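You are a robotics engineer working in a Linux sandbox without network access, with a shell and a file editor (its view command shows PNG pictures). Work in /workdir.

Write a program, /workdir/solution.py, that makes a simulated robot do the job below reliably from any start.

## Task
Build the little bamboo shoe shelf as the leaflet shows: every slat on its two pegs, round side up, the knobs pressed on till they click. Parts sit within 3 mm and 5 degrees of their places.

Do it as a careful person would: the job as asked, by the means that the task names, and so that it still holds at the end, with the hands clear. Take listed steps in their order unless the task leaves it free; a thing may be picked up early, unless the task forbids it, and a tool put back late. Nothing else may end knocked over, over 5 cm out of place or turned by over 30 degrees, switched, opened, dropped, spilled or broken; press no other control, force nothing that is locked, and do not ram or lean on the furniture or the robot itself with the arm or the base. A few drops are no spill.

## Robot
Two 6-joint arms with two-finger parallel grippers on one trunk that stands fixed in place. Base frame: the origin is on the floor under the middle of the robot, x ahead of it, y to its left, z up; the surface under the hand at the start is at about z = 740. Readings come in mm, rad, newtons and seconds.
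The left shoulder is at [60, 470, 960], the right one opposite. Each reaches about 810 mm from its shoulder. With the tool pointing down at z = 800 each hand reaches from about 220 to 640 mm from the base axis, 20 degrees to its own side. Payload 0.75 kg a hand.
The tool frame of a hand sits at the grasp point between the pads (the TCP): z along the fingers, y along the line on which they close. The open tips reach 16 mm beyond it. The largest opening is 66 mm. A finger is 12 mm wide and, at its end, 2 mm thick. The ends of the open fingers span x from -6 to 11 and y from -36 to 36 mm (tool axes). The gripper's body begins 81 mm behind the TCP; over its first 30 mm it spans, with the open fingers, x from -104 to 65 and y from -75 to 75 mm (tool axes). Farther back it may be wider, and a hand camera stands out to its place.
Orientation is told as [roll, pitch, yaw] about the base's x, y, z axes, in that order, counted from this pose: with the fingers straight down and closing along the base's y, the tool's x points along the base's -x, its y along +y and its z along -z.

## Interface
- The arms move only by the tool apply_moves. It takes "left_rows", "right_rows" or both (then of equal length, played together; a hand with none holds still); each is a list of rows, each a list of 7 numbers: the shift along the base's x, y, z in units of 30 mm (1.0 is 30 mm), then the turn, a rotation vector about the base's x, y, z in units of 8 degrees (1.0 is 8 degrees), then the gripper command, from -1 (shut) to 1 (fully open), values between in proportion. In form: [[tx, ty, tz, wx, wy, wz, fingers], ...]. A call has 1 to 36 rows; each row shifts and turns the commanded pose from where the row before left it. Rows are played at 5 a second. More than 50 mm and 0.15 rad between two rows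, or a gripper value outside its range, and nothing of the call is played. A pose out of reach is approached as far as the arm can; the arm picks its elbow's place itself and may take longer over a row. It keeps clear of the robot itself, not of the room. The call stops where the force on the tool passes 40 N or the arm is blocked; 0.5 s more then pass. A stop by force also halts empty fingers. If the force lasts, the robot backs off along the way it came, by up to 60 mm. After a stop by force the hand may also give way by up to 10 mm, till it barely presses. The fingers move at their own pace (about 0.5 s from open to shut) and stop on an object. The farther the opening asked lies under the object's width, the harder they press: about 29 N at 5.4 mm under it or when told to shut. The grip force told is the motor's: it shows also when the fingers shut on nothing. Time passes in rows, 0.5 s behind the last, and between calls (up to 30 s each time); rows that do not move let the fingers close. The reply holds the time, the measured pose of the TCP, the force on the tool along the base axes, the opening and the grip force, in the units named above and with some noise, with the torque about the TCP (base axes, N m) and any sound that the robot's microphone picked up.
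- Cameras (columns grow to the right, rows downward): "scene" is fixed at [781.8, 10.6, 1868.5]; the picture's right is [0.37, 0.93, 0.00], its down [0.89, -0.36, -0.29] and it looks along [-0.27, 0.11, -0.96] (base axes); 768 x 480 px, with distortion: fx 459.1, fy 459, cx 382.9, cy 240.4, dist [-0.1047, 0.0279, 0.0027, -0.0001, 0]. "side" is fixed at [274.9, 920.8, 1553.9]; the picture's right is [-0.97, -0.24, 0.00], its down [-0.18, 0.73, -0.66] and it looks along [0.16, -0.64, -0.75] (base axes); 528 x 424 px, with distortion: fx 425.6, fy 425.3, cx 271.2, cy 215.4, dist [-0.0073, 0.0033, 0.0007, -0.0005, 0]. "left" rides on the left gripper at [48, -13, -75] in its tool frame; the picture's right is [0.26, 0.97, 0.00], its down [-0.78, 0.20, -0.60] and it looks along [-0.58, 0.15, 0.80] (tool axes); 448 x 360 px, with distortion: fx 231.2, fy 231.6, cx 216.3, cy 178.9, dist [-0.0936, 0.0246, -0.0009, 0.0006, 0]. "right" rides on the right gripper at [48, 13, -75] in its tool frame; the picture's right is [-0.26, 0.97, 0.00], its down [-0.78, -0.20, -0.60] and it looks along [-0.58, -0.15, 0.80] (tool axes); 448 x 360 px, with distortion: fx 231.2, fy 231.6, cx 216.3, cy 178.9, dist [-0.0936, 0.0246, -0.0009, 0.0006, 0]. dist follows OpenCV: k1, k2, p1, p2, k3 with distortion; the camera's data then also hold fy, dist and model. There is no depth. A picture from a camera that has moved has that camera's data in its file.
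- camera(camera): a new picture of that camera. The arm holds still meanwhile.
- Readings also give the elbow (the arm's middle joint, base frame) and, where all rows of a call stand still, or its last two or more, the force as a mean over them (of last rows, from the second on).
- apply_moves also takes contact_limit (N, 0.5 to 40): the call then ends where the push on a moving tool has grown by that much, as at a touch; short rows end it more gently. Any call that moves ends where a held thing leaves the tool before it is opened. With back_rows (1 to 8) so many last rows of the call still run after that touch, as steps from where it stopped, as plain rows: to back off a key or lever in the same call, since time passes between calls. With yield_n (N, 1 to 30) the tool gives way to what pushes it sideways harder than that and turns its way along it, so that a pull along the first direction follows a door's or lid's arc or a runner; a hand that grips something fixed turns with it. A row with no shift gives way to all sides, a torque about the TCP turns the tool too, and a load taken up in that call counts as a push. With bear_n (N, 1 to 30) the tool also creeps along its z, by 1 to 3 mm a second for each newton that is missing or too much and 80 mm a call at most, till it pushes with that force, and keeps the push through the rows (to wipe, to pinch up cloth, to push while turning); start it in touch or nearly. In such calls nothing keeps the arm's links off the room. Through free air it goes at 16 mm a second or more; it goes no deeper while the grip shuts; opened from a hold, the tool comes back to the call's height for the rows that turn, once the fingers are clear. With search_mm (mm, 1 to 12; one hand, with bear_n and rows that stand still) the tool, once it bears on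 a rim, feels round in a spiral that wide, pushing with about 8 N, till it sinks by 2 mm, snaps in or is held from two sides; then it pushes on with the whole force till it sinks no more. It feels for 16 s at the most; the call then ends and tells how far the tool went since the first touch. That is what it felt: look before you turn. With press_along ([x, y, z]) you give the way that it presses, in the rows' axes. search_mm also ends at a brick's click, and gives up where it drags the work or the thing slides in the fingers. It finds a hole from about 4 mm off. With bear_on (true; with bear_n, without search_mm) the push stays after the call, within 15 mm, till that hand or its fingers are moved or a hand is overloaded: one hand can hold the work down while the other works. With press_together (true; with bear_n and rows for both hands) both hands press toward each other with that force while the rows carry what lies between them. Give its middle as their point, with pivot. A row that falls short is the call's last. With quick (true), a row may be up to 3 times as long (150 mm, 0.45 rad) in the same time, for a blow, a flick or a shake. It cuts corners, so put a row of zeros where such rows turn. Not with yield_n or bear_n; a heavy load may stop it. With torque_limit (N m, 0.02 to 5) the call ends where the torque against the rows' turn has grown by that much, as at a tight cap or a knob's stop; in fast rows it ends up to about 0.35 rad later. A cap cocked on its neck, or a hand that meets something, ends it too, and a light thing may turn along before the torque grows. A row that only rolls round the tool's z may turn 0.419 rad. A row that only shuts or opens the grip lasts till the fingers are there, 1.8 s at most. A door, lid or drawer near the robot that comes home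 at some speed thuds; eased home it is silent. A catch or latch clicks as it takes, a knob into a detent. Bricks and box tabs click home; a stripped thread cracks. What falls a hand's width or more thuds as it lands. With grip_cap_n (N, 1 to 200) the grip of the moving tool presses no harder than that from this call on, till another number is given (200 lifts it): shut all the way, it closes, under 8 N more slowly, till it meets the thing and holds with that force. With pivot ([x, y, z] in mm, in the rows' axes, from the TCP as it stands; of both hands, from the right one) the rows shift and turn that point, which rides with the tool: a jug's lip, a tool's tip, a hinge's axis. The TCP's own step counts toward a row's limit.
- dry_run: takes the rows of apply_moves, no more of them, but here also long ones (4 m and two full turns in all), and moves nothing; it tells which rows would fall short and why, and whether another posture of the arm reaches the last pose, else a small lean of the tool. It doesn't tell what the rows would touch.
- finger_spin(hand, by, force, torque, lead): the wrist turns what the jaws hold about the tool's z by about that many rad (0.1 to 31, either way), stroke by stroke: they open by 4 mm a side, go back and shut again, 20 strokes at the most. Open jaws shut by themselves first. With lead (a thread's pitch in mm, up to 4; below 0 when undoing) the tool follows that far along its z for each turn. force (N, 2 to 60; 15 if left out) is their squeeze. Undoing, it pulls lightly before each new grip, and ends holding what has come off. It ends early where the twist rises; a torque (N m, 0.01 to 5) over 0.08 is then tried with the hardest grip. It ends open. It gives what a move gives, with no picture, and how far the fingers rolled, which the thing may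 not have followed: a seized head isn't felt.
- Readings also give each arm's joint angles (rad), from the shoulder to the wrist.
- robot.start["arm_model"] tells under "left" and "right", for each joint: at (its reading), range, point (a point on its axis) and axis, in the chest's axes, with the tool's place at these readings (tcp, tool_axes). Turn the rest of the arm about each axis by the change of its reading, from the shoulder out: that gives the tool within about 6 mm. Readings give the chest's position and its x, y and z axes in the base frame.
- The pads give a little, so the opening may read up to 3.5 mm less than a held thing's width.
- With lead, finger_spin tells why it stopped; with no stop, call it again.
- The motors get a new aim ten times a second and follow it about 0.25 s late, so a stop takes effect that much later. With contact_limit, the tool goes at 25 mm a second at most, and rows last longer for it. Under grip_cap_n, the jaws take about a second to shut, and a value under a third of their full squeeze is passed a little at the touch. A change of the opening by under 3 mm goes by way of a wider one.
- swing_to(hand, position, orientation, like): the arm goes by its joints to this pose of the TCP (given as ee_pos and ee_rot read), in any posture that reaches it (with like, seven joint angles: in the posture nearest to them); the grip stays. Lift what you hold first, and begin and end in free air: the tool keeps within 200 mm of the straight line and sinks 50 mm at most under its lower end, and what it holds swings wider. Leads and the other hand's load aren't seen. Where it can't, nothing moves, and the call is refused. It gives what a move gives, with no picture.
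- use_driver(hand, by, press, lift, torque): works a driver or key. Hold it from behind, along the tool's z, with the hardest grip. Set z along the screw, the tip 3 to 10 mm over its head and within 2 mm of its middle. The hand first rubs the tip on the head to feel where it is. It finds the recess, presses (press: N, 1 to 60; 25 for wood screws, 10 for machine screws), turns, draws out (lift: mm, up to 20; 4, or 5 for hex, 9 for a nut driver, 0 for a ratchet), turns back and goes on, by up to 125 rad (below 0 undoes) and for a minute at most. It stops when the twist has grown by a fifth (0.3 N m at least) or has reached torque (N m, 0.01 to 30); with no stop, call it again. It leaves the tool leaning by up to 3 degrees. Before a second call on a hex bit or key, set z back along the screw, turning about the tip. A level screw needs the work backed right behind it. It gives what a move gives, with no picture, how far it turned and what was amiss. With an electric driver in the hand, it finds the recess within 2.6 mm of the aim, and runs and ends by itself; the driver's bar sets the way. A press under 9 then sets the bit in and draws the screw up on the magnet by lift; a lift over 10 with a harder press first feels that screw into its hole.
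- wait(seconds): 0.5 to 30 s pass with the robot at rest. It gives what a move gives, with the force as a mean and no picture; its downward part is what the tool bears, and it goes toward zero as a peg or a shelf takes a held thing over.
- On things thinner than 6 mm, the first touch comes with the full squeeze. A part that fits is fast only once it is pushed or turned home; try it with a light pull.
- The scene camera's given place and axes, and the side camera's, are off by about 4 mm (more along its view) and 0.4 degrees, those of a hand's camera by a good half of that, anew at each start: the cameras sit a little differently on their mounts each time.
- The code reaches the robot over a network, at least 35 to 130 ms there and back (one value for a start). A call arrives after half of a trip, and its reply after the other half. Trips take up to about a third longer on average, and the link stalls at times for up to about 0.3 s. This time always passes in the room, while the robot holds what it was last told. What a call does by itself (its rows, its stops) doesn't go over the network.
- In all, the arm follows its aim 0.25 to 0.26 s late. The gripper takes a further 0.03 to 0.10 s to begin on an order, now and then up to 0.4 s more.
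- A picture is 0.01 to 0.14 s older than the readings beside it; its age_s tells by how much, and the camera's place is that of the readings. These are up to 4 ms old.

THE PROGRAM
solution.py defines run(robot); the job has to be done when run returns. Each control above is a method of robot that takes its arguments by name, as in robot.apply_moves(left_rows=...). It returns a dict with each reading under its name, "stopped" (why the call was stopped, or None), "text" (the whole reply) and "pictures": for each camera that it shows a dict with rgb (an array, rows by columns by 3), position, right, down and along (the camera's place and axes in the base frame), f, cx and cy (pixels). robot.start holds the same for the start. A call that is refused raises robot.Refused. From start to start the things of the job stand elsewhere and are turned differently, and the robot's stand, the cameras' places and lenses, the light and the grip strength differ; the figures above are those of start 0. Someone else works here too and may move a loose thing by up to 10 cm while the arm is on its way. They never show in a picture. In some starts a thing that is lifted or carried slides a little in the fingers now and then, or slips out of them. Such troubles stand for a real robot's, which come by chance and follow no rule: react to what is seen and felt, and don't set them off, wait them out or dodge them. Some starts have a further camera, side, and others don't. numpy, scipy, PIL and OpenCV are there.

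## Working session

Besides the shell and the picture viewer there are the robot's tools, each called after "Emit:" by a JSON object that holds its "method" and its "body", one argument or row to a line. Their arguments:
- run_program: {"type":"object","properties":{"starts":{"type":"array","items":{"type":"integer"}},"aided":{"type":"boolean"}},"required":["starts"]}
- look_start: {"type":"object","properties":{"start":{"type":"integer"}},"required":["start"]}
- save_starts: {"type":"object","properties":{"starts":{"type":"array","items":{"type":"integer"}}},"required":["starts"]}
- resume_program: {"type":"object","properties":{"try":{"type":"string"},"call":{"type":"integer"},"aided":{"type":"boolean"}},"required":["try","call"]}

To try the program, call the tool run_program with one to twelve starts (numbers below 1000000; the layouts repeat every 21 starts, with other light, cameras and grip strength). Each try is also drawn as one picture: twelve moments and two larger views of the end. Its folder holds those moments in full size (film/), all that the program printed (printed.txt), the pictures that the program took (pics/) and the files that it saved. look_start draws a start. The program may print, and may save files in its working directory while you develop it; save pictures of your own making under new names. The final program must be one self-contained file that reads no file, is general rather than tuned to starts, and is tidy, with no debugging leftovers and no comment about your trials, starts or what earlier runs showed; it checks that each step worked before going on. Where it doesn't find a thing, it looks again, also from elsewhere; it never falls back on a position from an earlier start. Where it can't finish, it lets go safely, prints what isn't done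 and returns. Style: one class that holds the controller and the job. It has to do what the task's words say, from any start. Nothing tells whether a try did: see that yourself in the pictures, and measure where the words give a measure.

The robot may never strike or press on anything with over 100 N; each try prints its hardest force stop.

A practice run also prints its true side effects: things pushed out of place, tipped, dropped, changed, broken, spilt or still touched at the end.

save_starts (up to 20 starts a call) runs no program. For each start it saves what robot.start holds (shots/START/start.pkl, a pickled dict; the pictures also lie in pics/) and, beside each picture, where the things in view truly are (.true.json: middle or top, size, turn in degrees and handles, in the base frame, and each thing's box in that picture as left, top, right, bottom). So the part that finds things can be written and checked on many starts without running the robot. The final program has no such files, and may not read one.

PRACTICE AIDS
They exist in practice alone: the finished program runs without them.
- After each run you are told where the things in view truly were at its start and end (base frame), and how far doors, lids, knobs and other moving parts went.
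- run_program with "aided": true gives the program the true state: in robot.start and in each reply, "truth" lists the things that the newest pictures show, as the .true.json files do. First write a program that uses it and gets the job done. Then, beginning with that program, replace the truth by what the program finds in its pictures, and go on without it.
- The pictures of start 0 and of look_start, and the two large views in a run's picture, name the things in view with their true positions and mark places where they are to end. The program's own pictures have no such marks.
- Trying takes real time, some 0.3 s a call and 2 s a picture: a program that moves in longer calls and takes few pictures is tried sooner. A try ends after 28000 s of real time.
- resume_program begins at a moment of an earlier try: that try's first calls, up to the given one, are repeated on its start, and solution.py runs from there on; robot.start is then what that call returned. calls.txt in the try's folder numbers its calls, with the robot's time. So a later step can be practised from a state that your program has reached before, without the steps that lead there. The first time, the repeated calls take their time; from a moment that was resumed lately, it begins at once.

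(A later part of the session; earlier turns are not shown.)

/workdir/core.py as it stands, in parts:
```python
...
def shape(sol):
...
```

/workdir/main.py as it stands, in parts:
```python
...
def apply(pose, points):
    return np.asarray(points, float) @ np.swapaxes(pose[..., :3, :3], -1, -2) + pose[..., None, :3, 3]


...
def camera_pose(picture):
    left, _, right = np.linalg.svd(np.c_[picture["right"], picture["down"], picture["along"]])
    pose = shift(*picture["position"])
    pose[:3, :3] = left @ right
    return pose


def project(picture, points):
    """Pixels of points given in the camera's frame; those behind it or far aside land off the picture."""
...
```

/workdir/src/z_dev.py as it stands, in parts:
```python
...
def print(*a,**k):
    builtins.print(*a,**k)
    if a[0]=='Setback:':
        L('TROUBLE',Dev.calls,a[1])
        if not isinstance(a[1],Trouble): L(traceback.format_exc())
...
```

```bash
cd /workdir && sed -n 1,22p src/f_plan.py && sed -n 63,122p src/f_plan.py && sed -n 160,221p src/f_plan.py && sed -n 273,378p src/g_job.py && sed -n 415,478p src/g_job.py
```

```text
    # ------------------------------------------------------------ planning

    def part_boxes(self, part, pose=None):
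        pose = self.pose(part) if pose is None else pose
        return [(pose @ shift(*centre), half) for centre, half in part.shape.boxes]

    def obstacles(self, without=None, coming=()):
        """Boxes of all that stands around, of the robot's stand and of the parts that will fill the coming seats."""
        boxes = self.leaflets + [(arm.shoulder @ shift(0, -arm.side * inward, z), np.array(half)) for arm in self.arms
                                 for inward, z, half in ((0, -180, (110, 110, 130)), (190, -195, (130, 300, 60)))]
        for part in self.parts:
            leaves = coming and part.seat and part.seat.base is self.holder
            if part is not without and not part.lost and not part.arm and not leaves:
                boxes = boxes + self.part_boxes(part)
        for seat in coming:
            boxes = boxes + self.part_boxes(Record(shape=self.models[seat.kind]), self.seat_pose(seat))
        return boxes

    def room_around(self, part, poses, others):
        boxes = [box for other in others for box in self.part_boxes(other)]
        return ball_gaps(apply(poses, part.shape.balls[:, :3]), part.shape.balls[:, 3], boxes).min(-1)

    def place_costs(self, arm, kind, places, tools, boxes, opening=None):
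        """Costs, by place, grasp and symmetric turn of the part, of having the tool at its place."""
        spins = self.grasps[kind].spins
        costs = [self.pose_costs(arm, (place.pose @ spins[None] @ tools[:, None]).reshape(-1, 4, 4),
                                 opening or WIDTH[kind] + 11, self.lift_height(kind), boxes)
                 for place in places]
        return np.reshape(costs, (len(places), len(tools), len(spins)))

    @staticmethod
    def seat_depth(kind):
        return {"slat": PEG_LENGTH, "post": POST_FOOT, "rail": POST_LENGTH - POST_SHOULDER,
                "knob": POST_LENGTH - POST_SHOULDER - RAIL_TOP}[kind]

    def lift_height(self, kind):
        return self.seat_depth(kind) + 22

    def place_at(self, seat, cost=0.0):
        return Record(seat=seat, pose=self.seat_pose(seat), cost=cost)

    def goals(self, part):
        """Where a part may go next: posts fill their seats in order, the far rail is best laid first."""
        for seats in self.steps:
            seats = [seat for seat in seats if seat.kind == part.kind and not seat.part]
            regrets = [part.regrets.get(seat.name, 0) for seat in seats]
            free = [self.place_at(seat, regret - min(regrets)) for seat, regret in zip(seats, regrets)]
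            if free:
                free[-1].cost += 6.0 * (part.kind == "rail" and len(free) > 1)
                return free[:1] if part.kind == "post" else free
        return []

    def built_before(self, step):
        """The seats, still free, whose parts will stand in the way when this step is due."""
        return [seat for seats in self.steps[1:step] for seat in seats if not seat.part]

    def share_out(self, parts):
        """Matches parts of one kind to the free seats so that few need a stopover.

        Each part gets its regrets: the cost of the best match in which it takes a certain seat.
        """
        now, seats, columns = np.array([[min(self.pick_costs(part).min(), 30)] for part in parts]), [], []
        for step in range(len(self.steps)):
            free = [seat for seat in self.steps[step] if parts and seat.kind == parts[0].kind and not seat.part]
            if free:
                coming = self.built_before(step)
                picks = np.array([self.pick_costs(part, coming).min(2) for part in parts])
                use = self.use_costs(free[0].kind, [self.place_at(seat) for seat in free], self.obstacles(None, coming))
                walled_in = bool(coming) & (picks.min((1, 2))[:, None] >= np.minimum(now + 2, 7))
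                columns.append(np.maximum((picks[:, :, None] + use).min((1, 3)) - now, RELAY_COST * walled_in))
                seats += free
        if not seats:
            return []
        extra = np.hstack(columns)
        costs = np.interp(extra, [0, RELAY_COST, 3 * RELAY_COST], [0, RELAY_COST, 1.5 * RELAY_COST])
        for (row, part), (column, seat) in product(enumerate(parts), enumerate(seats)):
            rest = np.delete(np.delete(costs, row, 0), column, 1)
            own = costs[row, column] * any(seat is other for other in self.due_step())
            part.regrets[seat.name] = 2 * (own + rest[linear_sum_assignment(rest)].sum())
        return [Record(part=parts[row], seat=seats[column], extra=extra[row, column], now=now[row, 0])
                for row, column in zip(*linear_sum_assignment(costs))]

    def use_costs(self, kind, places, boxes):
        """Costs, by arm, place and grasp, of setting a part down or taking it up again."""
        tools, index = np.unique(self.grasps[kind].held.round(6), axis=0, return_inverse=True)
        costs = np.array([self.place_costs(arm, kind, places, tools, boxes).min(2) for arm in self.arms])
        return costs[..., index.ravel()] + np.outer([bool(place.seat) for place in places], self.grasps[kind].blind)

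    def onward_costs(self, part, relay, coming=(), detour=0.0):
        """What is left to do from the goals and, if relay, from stopovers; also from each arm's each grasp.

        The part waits at its stopover till the coming seats are filled. Going straight to a goal costs the detour.
        """
        boxes, goals = self.obstacles(part, coming), self.goals(part)
        places = goals + (self.stopovers(part, boxes) if relay else [])
        costs, is_goal = np.array([place.cost for place in places]), np.arange(len(places)) < len(goals)
        wanted = is_goal & (costs < (7 if np.isinf(detour) else np.inf))
        use, left = self.use_costs(part.kind, places, boxes), np.where(wanted, costs, np.inf)
        for hop in range(2):
            once_held = (use + left[:, None]).min(1) + self.grasps[part.kind].cost
            from_there = (use + once_held[:, None]).min((0, 2)) + costs + 5
            left = np.where(is_goal, costs + detour, np.minimum(left, from_there))
            if coming and not hop:
                use = self.use_costs(part.kind, places, self.obstacles(part))
        return Record(places=places, left=left, once_held=(use + left[:, None]).min(1))

    def face(self, part):
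        """The turn in a part's frame that brings its underside down, if it is a slat that lies upside down."""
        return UPSIDE_DOWN if part.kind == "slat" and self.pose(part)[Z, Z] < 0 else shift()

    def pick_costs(self, part, coming=()):
        """Costs of taking a part where it is, by arm, grasp and symmetric turn."""
        table, place = self.grasps[part.kind], Record(pose=self.pose(part) @ self.face(part))
        boxes = [(pose, half - part.leeway) for pose, half in self.obstacles(part, coming)]
        costs = np.full((2, len(table.cost), len(table.spins)), np.inf)
        for (number, arm), opening in product(enumerate(self.arms), np.unique(table.opening)):
            same = (table.opening == opening) & ((table.aside == 0) | (part.strayed or part.setbacks + part.leeway > 0))
            wedged = table.approach[same] @ shift(y=0.8 * table.aside[same])
            costs[number, same] = self.place_costs(arm, part.kind, [place], wedged, boxes, opening)[0]
        # Skewed jaws swing a slat round as they shut.
        for share in (0.3, 0.6, 0.9, 1.1) if table.skew.any() else ():
            swings = shift(table.offset) @ turn(Z, share * table.skew) @ shift(-table.offset)
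            centres = apply(place.pose @ table.spins @ swings[:, None], part.shape.balls[:, :3])
            room = ball_gaps(centres, np.full(centres.shape[2], WIDTH[part.kind] / 2), boxes).min(2)
            costs[:, (room < 0) & (table.skew[:, None] != 0)] = np.inf
        return costs + table.cost[:, None]

    def plan_move(self, part, onward):
        """The cheapest arm and grasp for a part; after setbacks with it, chance varies the choice."""
        total = self.pick_costs(part) + onward.once_held[..., None]
        for shape in ((2, 1, 1), (total.shape[1], 1), total.shape[2]):
            total += 1.5 * min(part.setbacks, 4) * self.random.random(shape)
        number, grasp, spin = np.unravel_index(total.argmin(), total.shape)
        return Record(cost=total.min(), part=part, arm=self.arms[number], grasp=grasp,
                      spin=self.face(part) @ self.grasps[part.kind].spins[spin], onward=onward)

    def plan_put(self, arm, onward):
        """The best place, and turn of the part there, for the load as it really sits in the fingers."""
        part = arm.load
        costs = self.place_costs(arm, part.kind, onward.places, inv(self.own_pose(part))[None], self.obstacles(part))
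        costs = costs[:, 0] + onward.left[:, None]
        place, spin = np.unravel_index(costs.argmin(), costs.shape)
        return Record(cost=costs.min(), place=onward.places[place], spin=self.grasps[part.kind].spins[spin])

    def due_step(self):
        """The seats of the leaflet's first step that isn't complete."""
        return next((seats for seats in self.steps if not all(seat.part for seat in seats)), None)

    def spare_parts(self):
        """Parts that wait for a seat; a post in a hole that isn't due yet may still be moved on."""
        holes = self.steps[1] + self.holder_seats
        waiting = holes[[bool(seat.part) for seat in holes].index(False):]
        return [part for part in self.parts[2:] if not part.lost and not part.arm
                and (not part.seat or any(part.seat is seat for seat in waiting))]

    def best_move(self, parts, **options):
        """The cheapest move among parts of one kind, by way of stopovers where going straight is awkward."""
        moves = [Record(cost=np.inf)]
        for relay in (False, True) if parts else ():
            for part in parts:
                moves.append(self.plan_move(part, self.onward_costs(part, relay, **options)))
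                if moves[-1].cost < (np.inf if relay else 1.5):
                    break
            best = min(moves, key=lambda move: move.cost)
            if best.cost < (np.inf if relay else 11):
                return best
        return None

    def move_aside(self, part):
        """A move to a stopover from which the part can be fetched when the last of its kind is due."""
        last = max(step for step, seats in enumerate(self.steps) if seats[0].kind == part.kind)
        return self.best_move([part], coming=self.built_before(last), detour=np.inf)

    def clear_way(self, part):
        """A move that takes away a loose part which keeps the hands from this one."""
        for other in self.spare_parts() if np.isinf(self.pick_costs(part).min()) else ():
            if other is not part and not other.seat and norm(self.pose(other)[:2, 3] - self.pose(part)[:2, 3]) < 300:
                other.lost = True
                helps = np.isfinite(self.pick_costs(part).min())
                other.lost = False
                if helps:
                    self.keep_clear.append((self.pose(part), np.array([120, 120, 10])))
                    move = self.move_aside(other)
                    if move:
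                        return move
        return None

    def squeeze_in(self, part):
        """Lets the hand brush the neighbours of a part that no grasp reaches otherwise; tells whether that helps."""
        while np.isinf(self.pick_costs(part).min()):
            if part.leeway >= MOST_LEEWAY:
                return False
            part.leeway += MOST_LEEWAY / 3
        return part.leeway > 0

    def prepare(self, spare):
        """A move that lays a part ready which couldn't go straight to its seat once the posts stand."""
        for kind in ("slat", "knob", "rail"):
            for pair in self.share_out([part for part in spare if part.kind == kind]):
                if pair.extra >= RELAY_COST and pair.part.moves < 2 + pair.part.setbacks:
                    move = self.move_aside(pair.part) or self.clear_way(pair.part)
                    move = move or self.squeeze_in(pair.part) and self.move_aside(pair.part)
                    if move and (not move.part.moves or move.cost < pair.now + pair.extra + 3):
                        return move
        return None

    def next_move(self, step):
        """Strays go first, then the parts that are best used in this step."""
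        if self.frame.lost:
            raise Trouble("the frame isn't found")
        spare = sorted(self.spare_parts(), key=lambda part: part.setbacks)
        due = [part for part in spare if part.kind == step[0].kind]
        pairs = [] if step is self.steps[1] else self.share_out(due)
        strays = [part for part in spare if not part.seat and not self.on_table(part, self.pose(part))]
        move = self.best_move([part for part in strays if part.kind == step[0].kind])
        move = move or next(filter(None, (self.move_aside(part) for part in strays if not part.sighted)), None)
        if not move and step is self.steps[1] and not any(seat.part for seat in step):
            move = self.prepare(spare)
        if not move and step is self.steps[0]:
            move = self.best_move([pair.part for pair in pairs if not pair.seat.anchors])
        if not move and step is self.steps[2] and due:
            move = self.best_move([max(due, key=lambda part: self.pick_costs(part, self.built_before(3)).min())])
        move = move or self.best_move(due) or next(filter(None, map(self.clear_way, due)), None)
        move = move or self.best_move([part for part in due if self.squeeze_in(part)])
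        if not move:
            self.search_anew(due)
            raise Trouble(f"no {step[0].kind} can be brought to its place")
        return move

    def search_anew(self, due):
        """Gives up strays that may be lookalikes or, if there are none, allows again the places ruled out before."""
        doubtful = [part for part in due if part.strayed and not part.sighted]
        for part in doubtful:
            self.dismiss(part, self.pose(part))
        if not doubtful:
            self.phantoms = []

    def bring(self, arm, onward=None):
        """Puts the load into a seat or, if that isn't due or keeps failing, somewhere to wait."""
        part = arm.load
        if part.kind == "slat" and self.own_pose(part)[Z, Z] > 0:
            arm = self.turn_over(arm)
        plan = onward and self.plan_put(arm, onward)
        if not plan or plan.cost > 25:
            detour = np.inf if part.kind != self.due_step()[0].kind else 50 * (part.setbacks % 3 == 2)
            plan = self.plan_put(arm, self.onward_costs(part, True, detour=detour))
        if not np.isfinite(plan.cost):
            raise Trouble(f"the {part.kind} sits badly in the fingers")
        self.put(arm, plan)

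    def get_ready(self):
        """Finds the parts, learns the arms' errors and settles the order of the posts."""
        self.survey(thorough=False)
        if self.frame.lost or self.holder.lost:
            raise Trouble("the frame or the holder of the posts isn't found")
        for arm in self.arms:
            self.calibrate(arm)
        if self.missing():
            self.survey()
        side = np.sign(self.pose(self.holder)[Y, 3] - self.pose(self.frame)[Y, 3])
        self.steps[1].sort(key=lambda seat: (side * seat.place[Y, 3], -seat.place[X, 3]))
        self.ready = True

    def advance(self, step):
        """Moves one part; when that completes a step of the leaflet, checks the whole table."""
        move = self.next_move(step)
        self.current = move.part
        self.pick(move)
        if move.arm.load:
            self.bring(move.arm, move.onward)
            self.phantoms = []
        if step is not self.due_step():
            self.survey()

    def build(self):
        """Works through the leaflet. Whatever goes wrong, it gets clear, looks again and goes on from there."""
        upset, setbacks = False, 0
        for _ in range(MOST_MOVES):
            try:
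                if upset:
                    self.recover()
                upset = False
                if not self.ready:
                    self.get_ready()
                if not self.due_step():
                    return
                self.advance(self.due_step())
            except Exception as trouble:
                print("Setback:", trouble)
                upset, setbacks = True, setbacks + 1
                self.current.setbacks += 1
                if setbacks >= MOST_SETBACKS:
                    return

    def finish(self):
        """Sets down what is still held, gets both hands clear and tells what isn't done."""
        for arm, action in product(self.arms, (self.give_back, self.park)):
            try:
                if arm.load or action == self.park:
                    action(arm)
            except Exception as trouble:
                print("While getting clear:", trouble)
        for name, seats in zip(("lower slats", "posts", "top rails", "knobs", "upper slats"), self.steps):
            missing = sum(not seat.part for seat in seats)
            if missing:
                print(f"Not done: {missing} of the {len(seats)} {name}.")
        if not self.due_step():
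            print("The shelf is built.")


def run(robot):
    builder = ShelfBuilder(robot)
    builder.build()
    builder.finish()
```

```bash
cd /workdir && cat > t200.py <<'E'
exec(open('main.py').read())
import glob,json
ims=[]
for n in range(115,127):
    f=sorted(glob.glob(f'runs/031_start{n}/pics/*_scene.png'))[-1]; j=json.load(open(f[:-3]+'json')); im=cv2.imread(f)
    pic=dict(j); pic.setdefault('f',j.get('fx')); pic['rgb']=im
    u=project(pic,apply(inv(camera_pose(pic)),[[445,80,850]]))[0].astype(int)
    c=cv2.resize(cv2.getRectSubPix(im,(240,180),(float(u[0]),float(u[1]))),None,fx=2.0,fy=2.0,interpolation=cv2.INTER_CUBIC); cv2.putText(c,str(n),(4,20),0,.7,(0,255,255),2); ims.append(c)
cv2.imwrite('v/end031.png',np.vstack([np.hstack(ims[i:i+4]) for i in range(0,12,4)]))
E
python3 t200.py; grep -n "left the tool" runs/031_start126/calls.txt | cut -c1-300; head -c 600 runs/031_start126/calls.txt; for s in $(seq 115 126); do echo $s $(tail -1 runs/031_start$s/printed.txt) $(stat -c %y runs/031_start$s/printed.txt | cut -c12-19) $(stat -c %y runs/031_start$s/solution.py | cut -c12-19); done
```

```text
1 7.9 s apply_moves
2 15.7 s apply_moves
3 16.9 s apply_moves
4 16.9 s camera
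5 28.9 s apply_moves
6 28.9 s camera
7 31.6 s apply_moves
8 31.6 s camera
9 34.2 s apply_moves
10 34.3 s camera
11 38.2 s apply_moves
12 38.3 s camera
13 46.3 s apply_moves
14 47.2 s apply_moves
15 55.0 s apply_moves
16 55.8 s apply_moves
17 55.9 s camera
18 58.4 s apply_moves
19 58.5 s camera
20 61.1 s apply_moves
21 61.1 s camera
22 65.1 s apply_moves
23 65.1 s camera
24 73.1 s apply_moves
25 74.9 s apply_moves
26 82.5 s apply_moves
27 82.6 s camera
28 84.6 s apply_moves
29 84.7 s camera
30 86.7 s apply_moves
31 88115 The shelf is built. 17:39:18 17:09:26
116 Not done: 5 of the 5 upper slats. 17:28:06 17:08:51
117 The shelf is built. 17:39:03 17:09:27
118 The shelf is built. 17:43:48 17:10:02
119 The shelf is built. 17:38:01 17:08:52
120 The shelf is built. 17:41:24 17:10:05
121 The shelf is built. 17:39:44 17:09:26
122 The shelf is built. 17:40:13 17:09:27
123 The shelf is built. 17:37:53 17:08:51
124 The shelf is built. 17:39:41 17:10:02
125 The shelf is built. 17:38:40 17:10:05
126 The shelf is built. 17:39:31 17:08:52
```

View /workdir/v/end031.png

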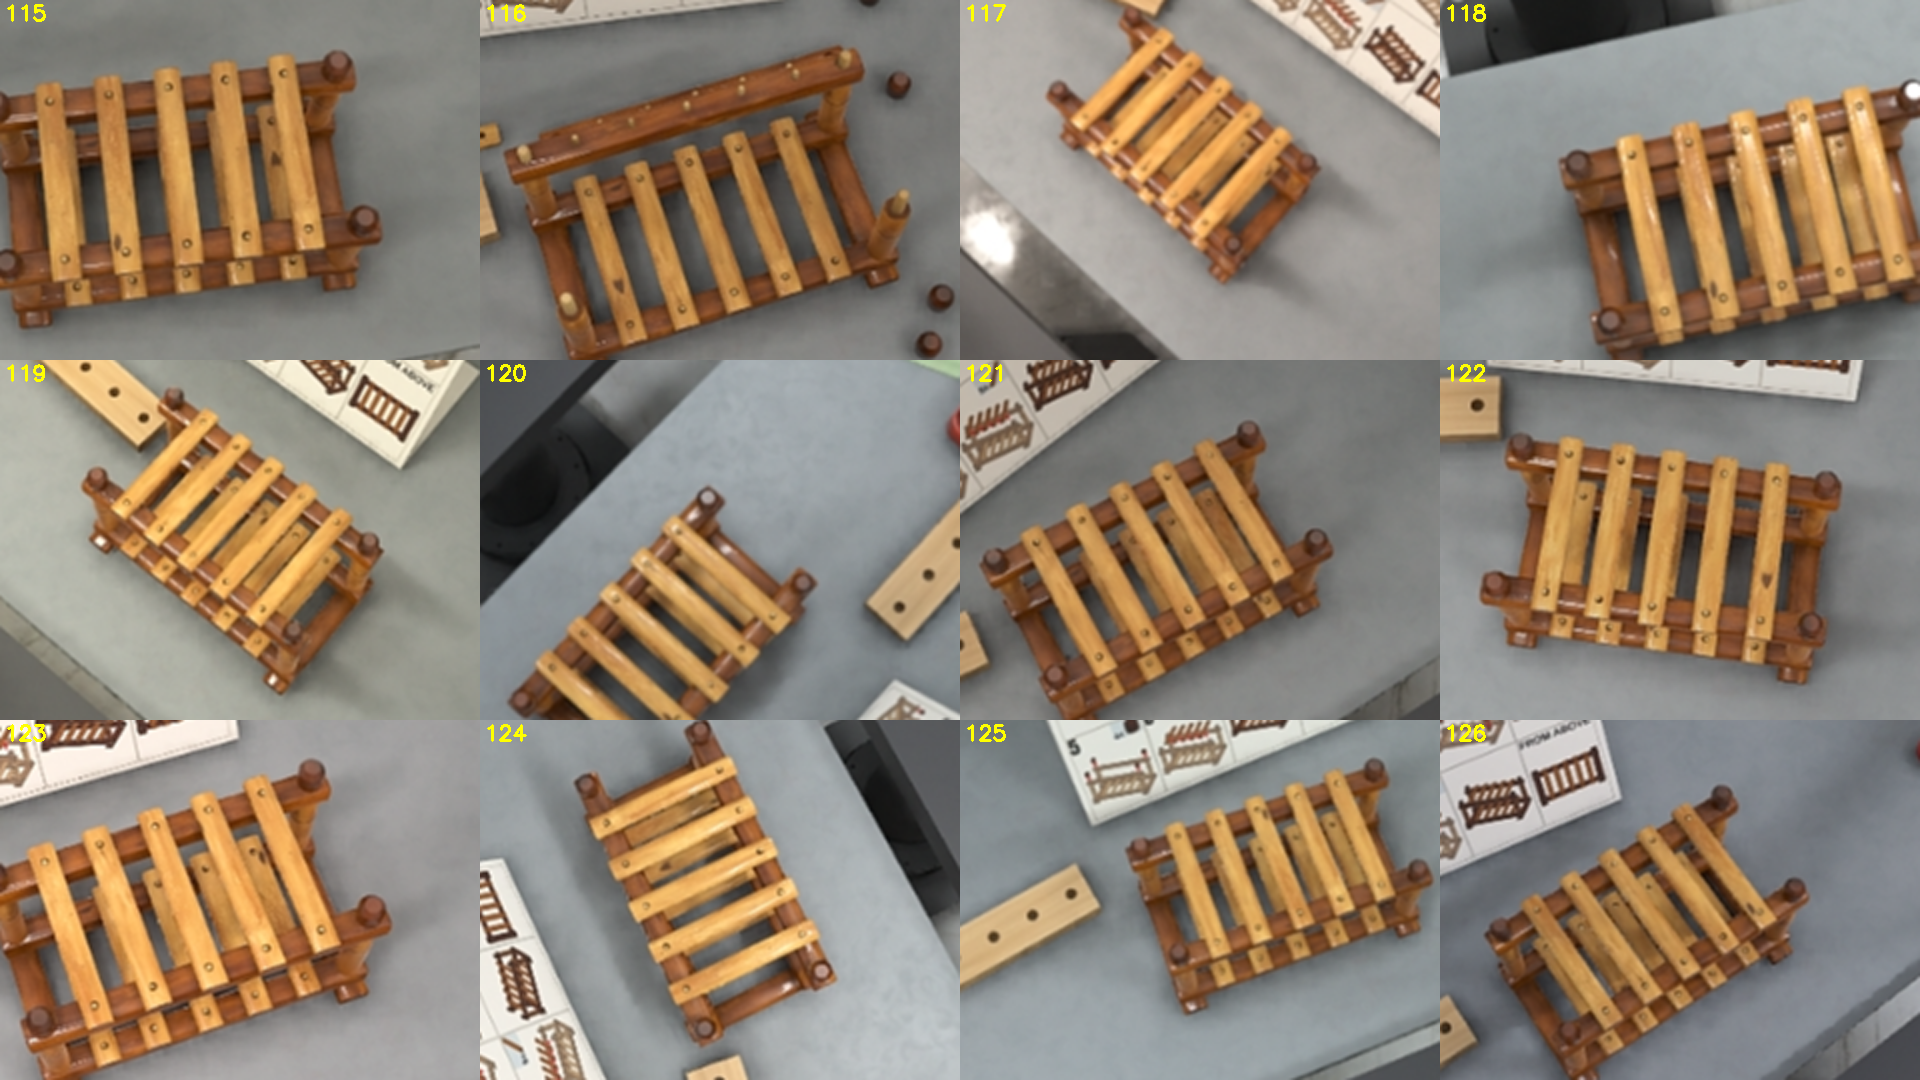

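```bash
cd /workdir && ls runs/031_start126/film; awk '{print $4,$5,$6,$7}' runs/031_start126/calls.txt | sort | uniq -c; ls runs/031_start126/pics/*_scene.png | xargs -n1 basename | tr '\n' ' '; echo; grep -nE "open\(|imwrite|imread|pickle|truth|np\.load|np\.save" solution.py; grep -nE "^class |^import|^from" solution.py; grep -n "print(" solution.py; cmp solution.py runs/031_start126/solution.py && echo "as tried"
python3 - <<'E'
import glob,cv2,numpy as np
fs=sorted(glob.glob('/workdir/runs/031_start126/pics/*_scene.png'))
print(len(fs))
ims=[]
for f in fs[-16:]:
    im=cv2.imread(f); h,w=im.shape[:2]
    c=cv2.resize(im[int(.12*h):int(.85*h),int(.2*w):int(.8*w)],(480,365)); cv2.putText(c,f.split('/')[-1],(4,20),0,.6,(0,255,255),2); ims.append(c)
while len(ims)%4: ims.append(np.zeros_like(ims[0]))
cv2.imwrite('/workdir/v/s126.png',np.vstack([np.hstack(ims[i:i+4]) for i in range(0,len(ims),4)]))
E
```

```text
00_0s.png
01_46s.png
02_109s.png
03_170s.png
04_247s.png
05_360s.png
06_544s.png
07_743s.png
08_900s.png
09_1056s.png
10_1253s.png
11_1357s.png
    442 apply_moves   
    190 camera   
000_scene.png 006_scene.png 193_scene.png 379_scene.png 393_scene.png 453_scene.png 558_scene.png 684_scene.png 
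7:from itertools import product
8:from types import SimpleNamespace as Record
10:import cv2
11:import numpy as np
12:from numpy.linalg import inv, norm, solve
13:from scipy.ndimage import gaussian_filter1d
14:from scipy.optimize import linear_sum_assignment
15:from scipy.spatial import ConvexHull
16:from scipy.spatial.transform import Rotation
591:class Trouble(Exception):
595:class ShelfBuilder:
506:def footprint(rectangles, yaw, grow):
519:        core = footprint(rectangles, yaw, -2)
520:        ring = footprint(rectangles, yaw, 10) & ~footprint(rectangles, yaw, 4)
1890:            print("Setting down:", trouble)
1956:                print("Setback:", trouble)
1969:                print("While getting clear:", trouble)
1973:                print(f"Not done: {missing} of the {len(seats)} {name}.")
1975:            print("The shelf is built.")
as tried
8
```

View /workdir/v/s126.png

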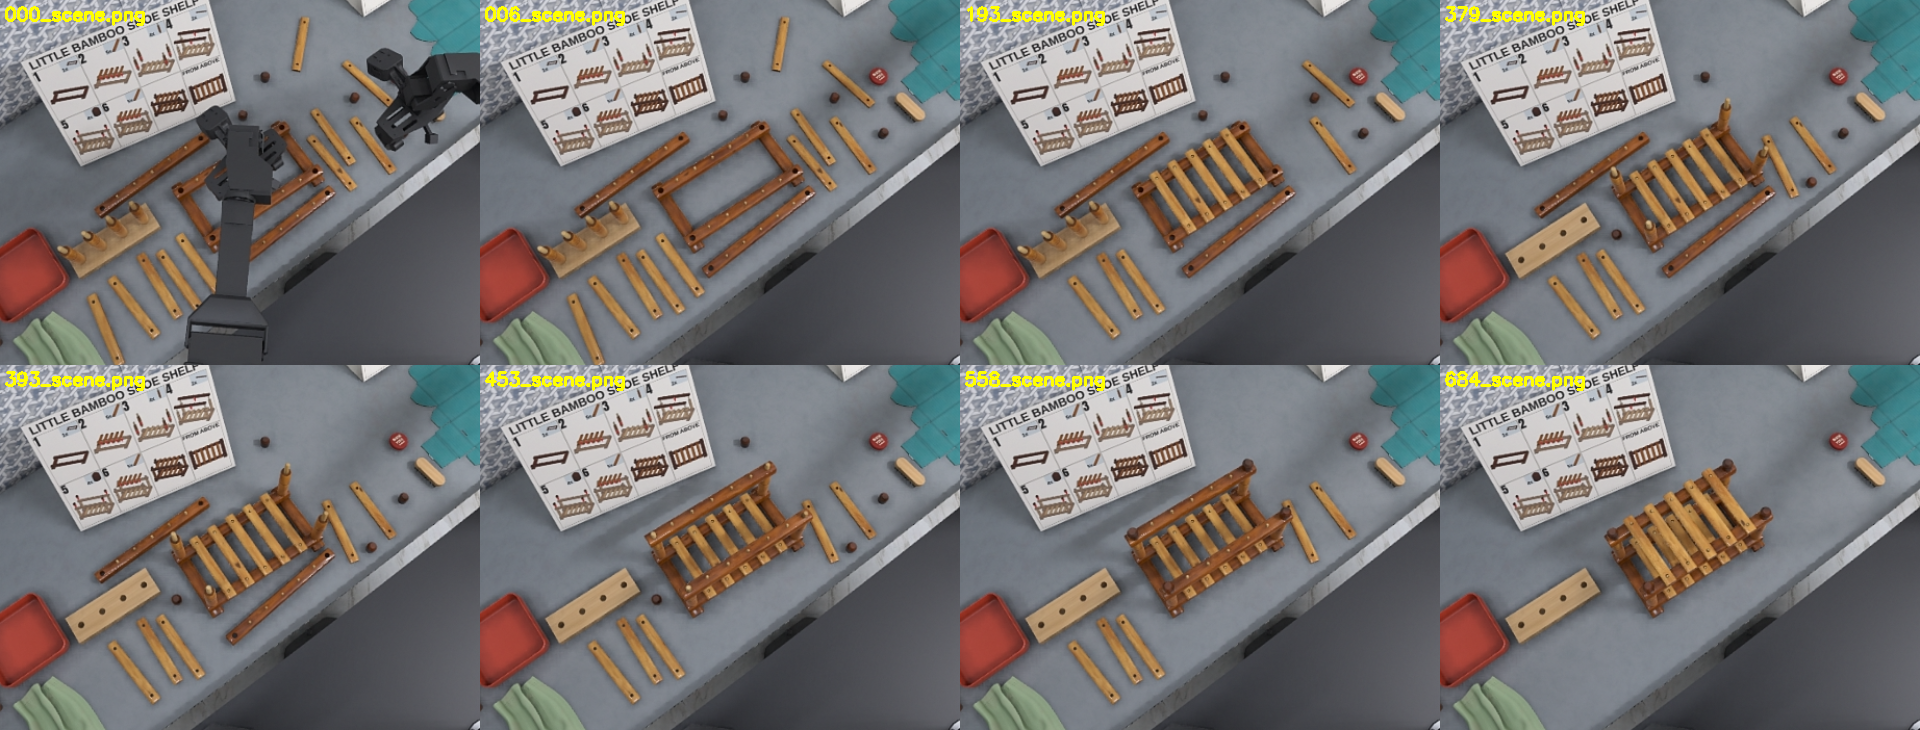

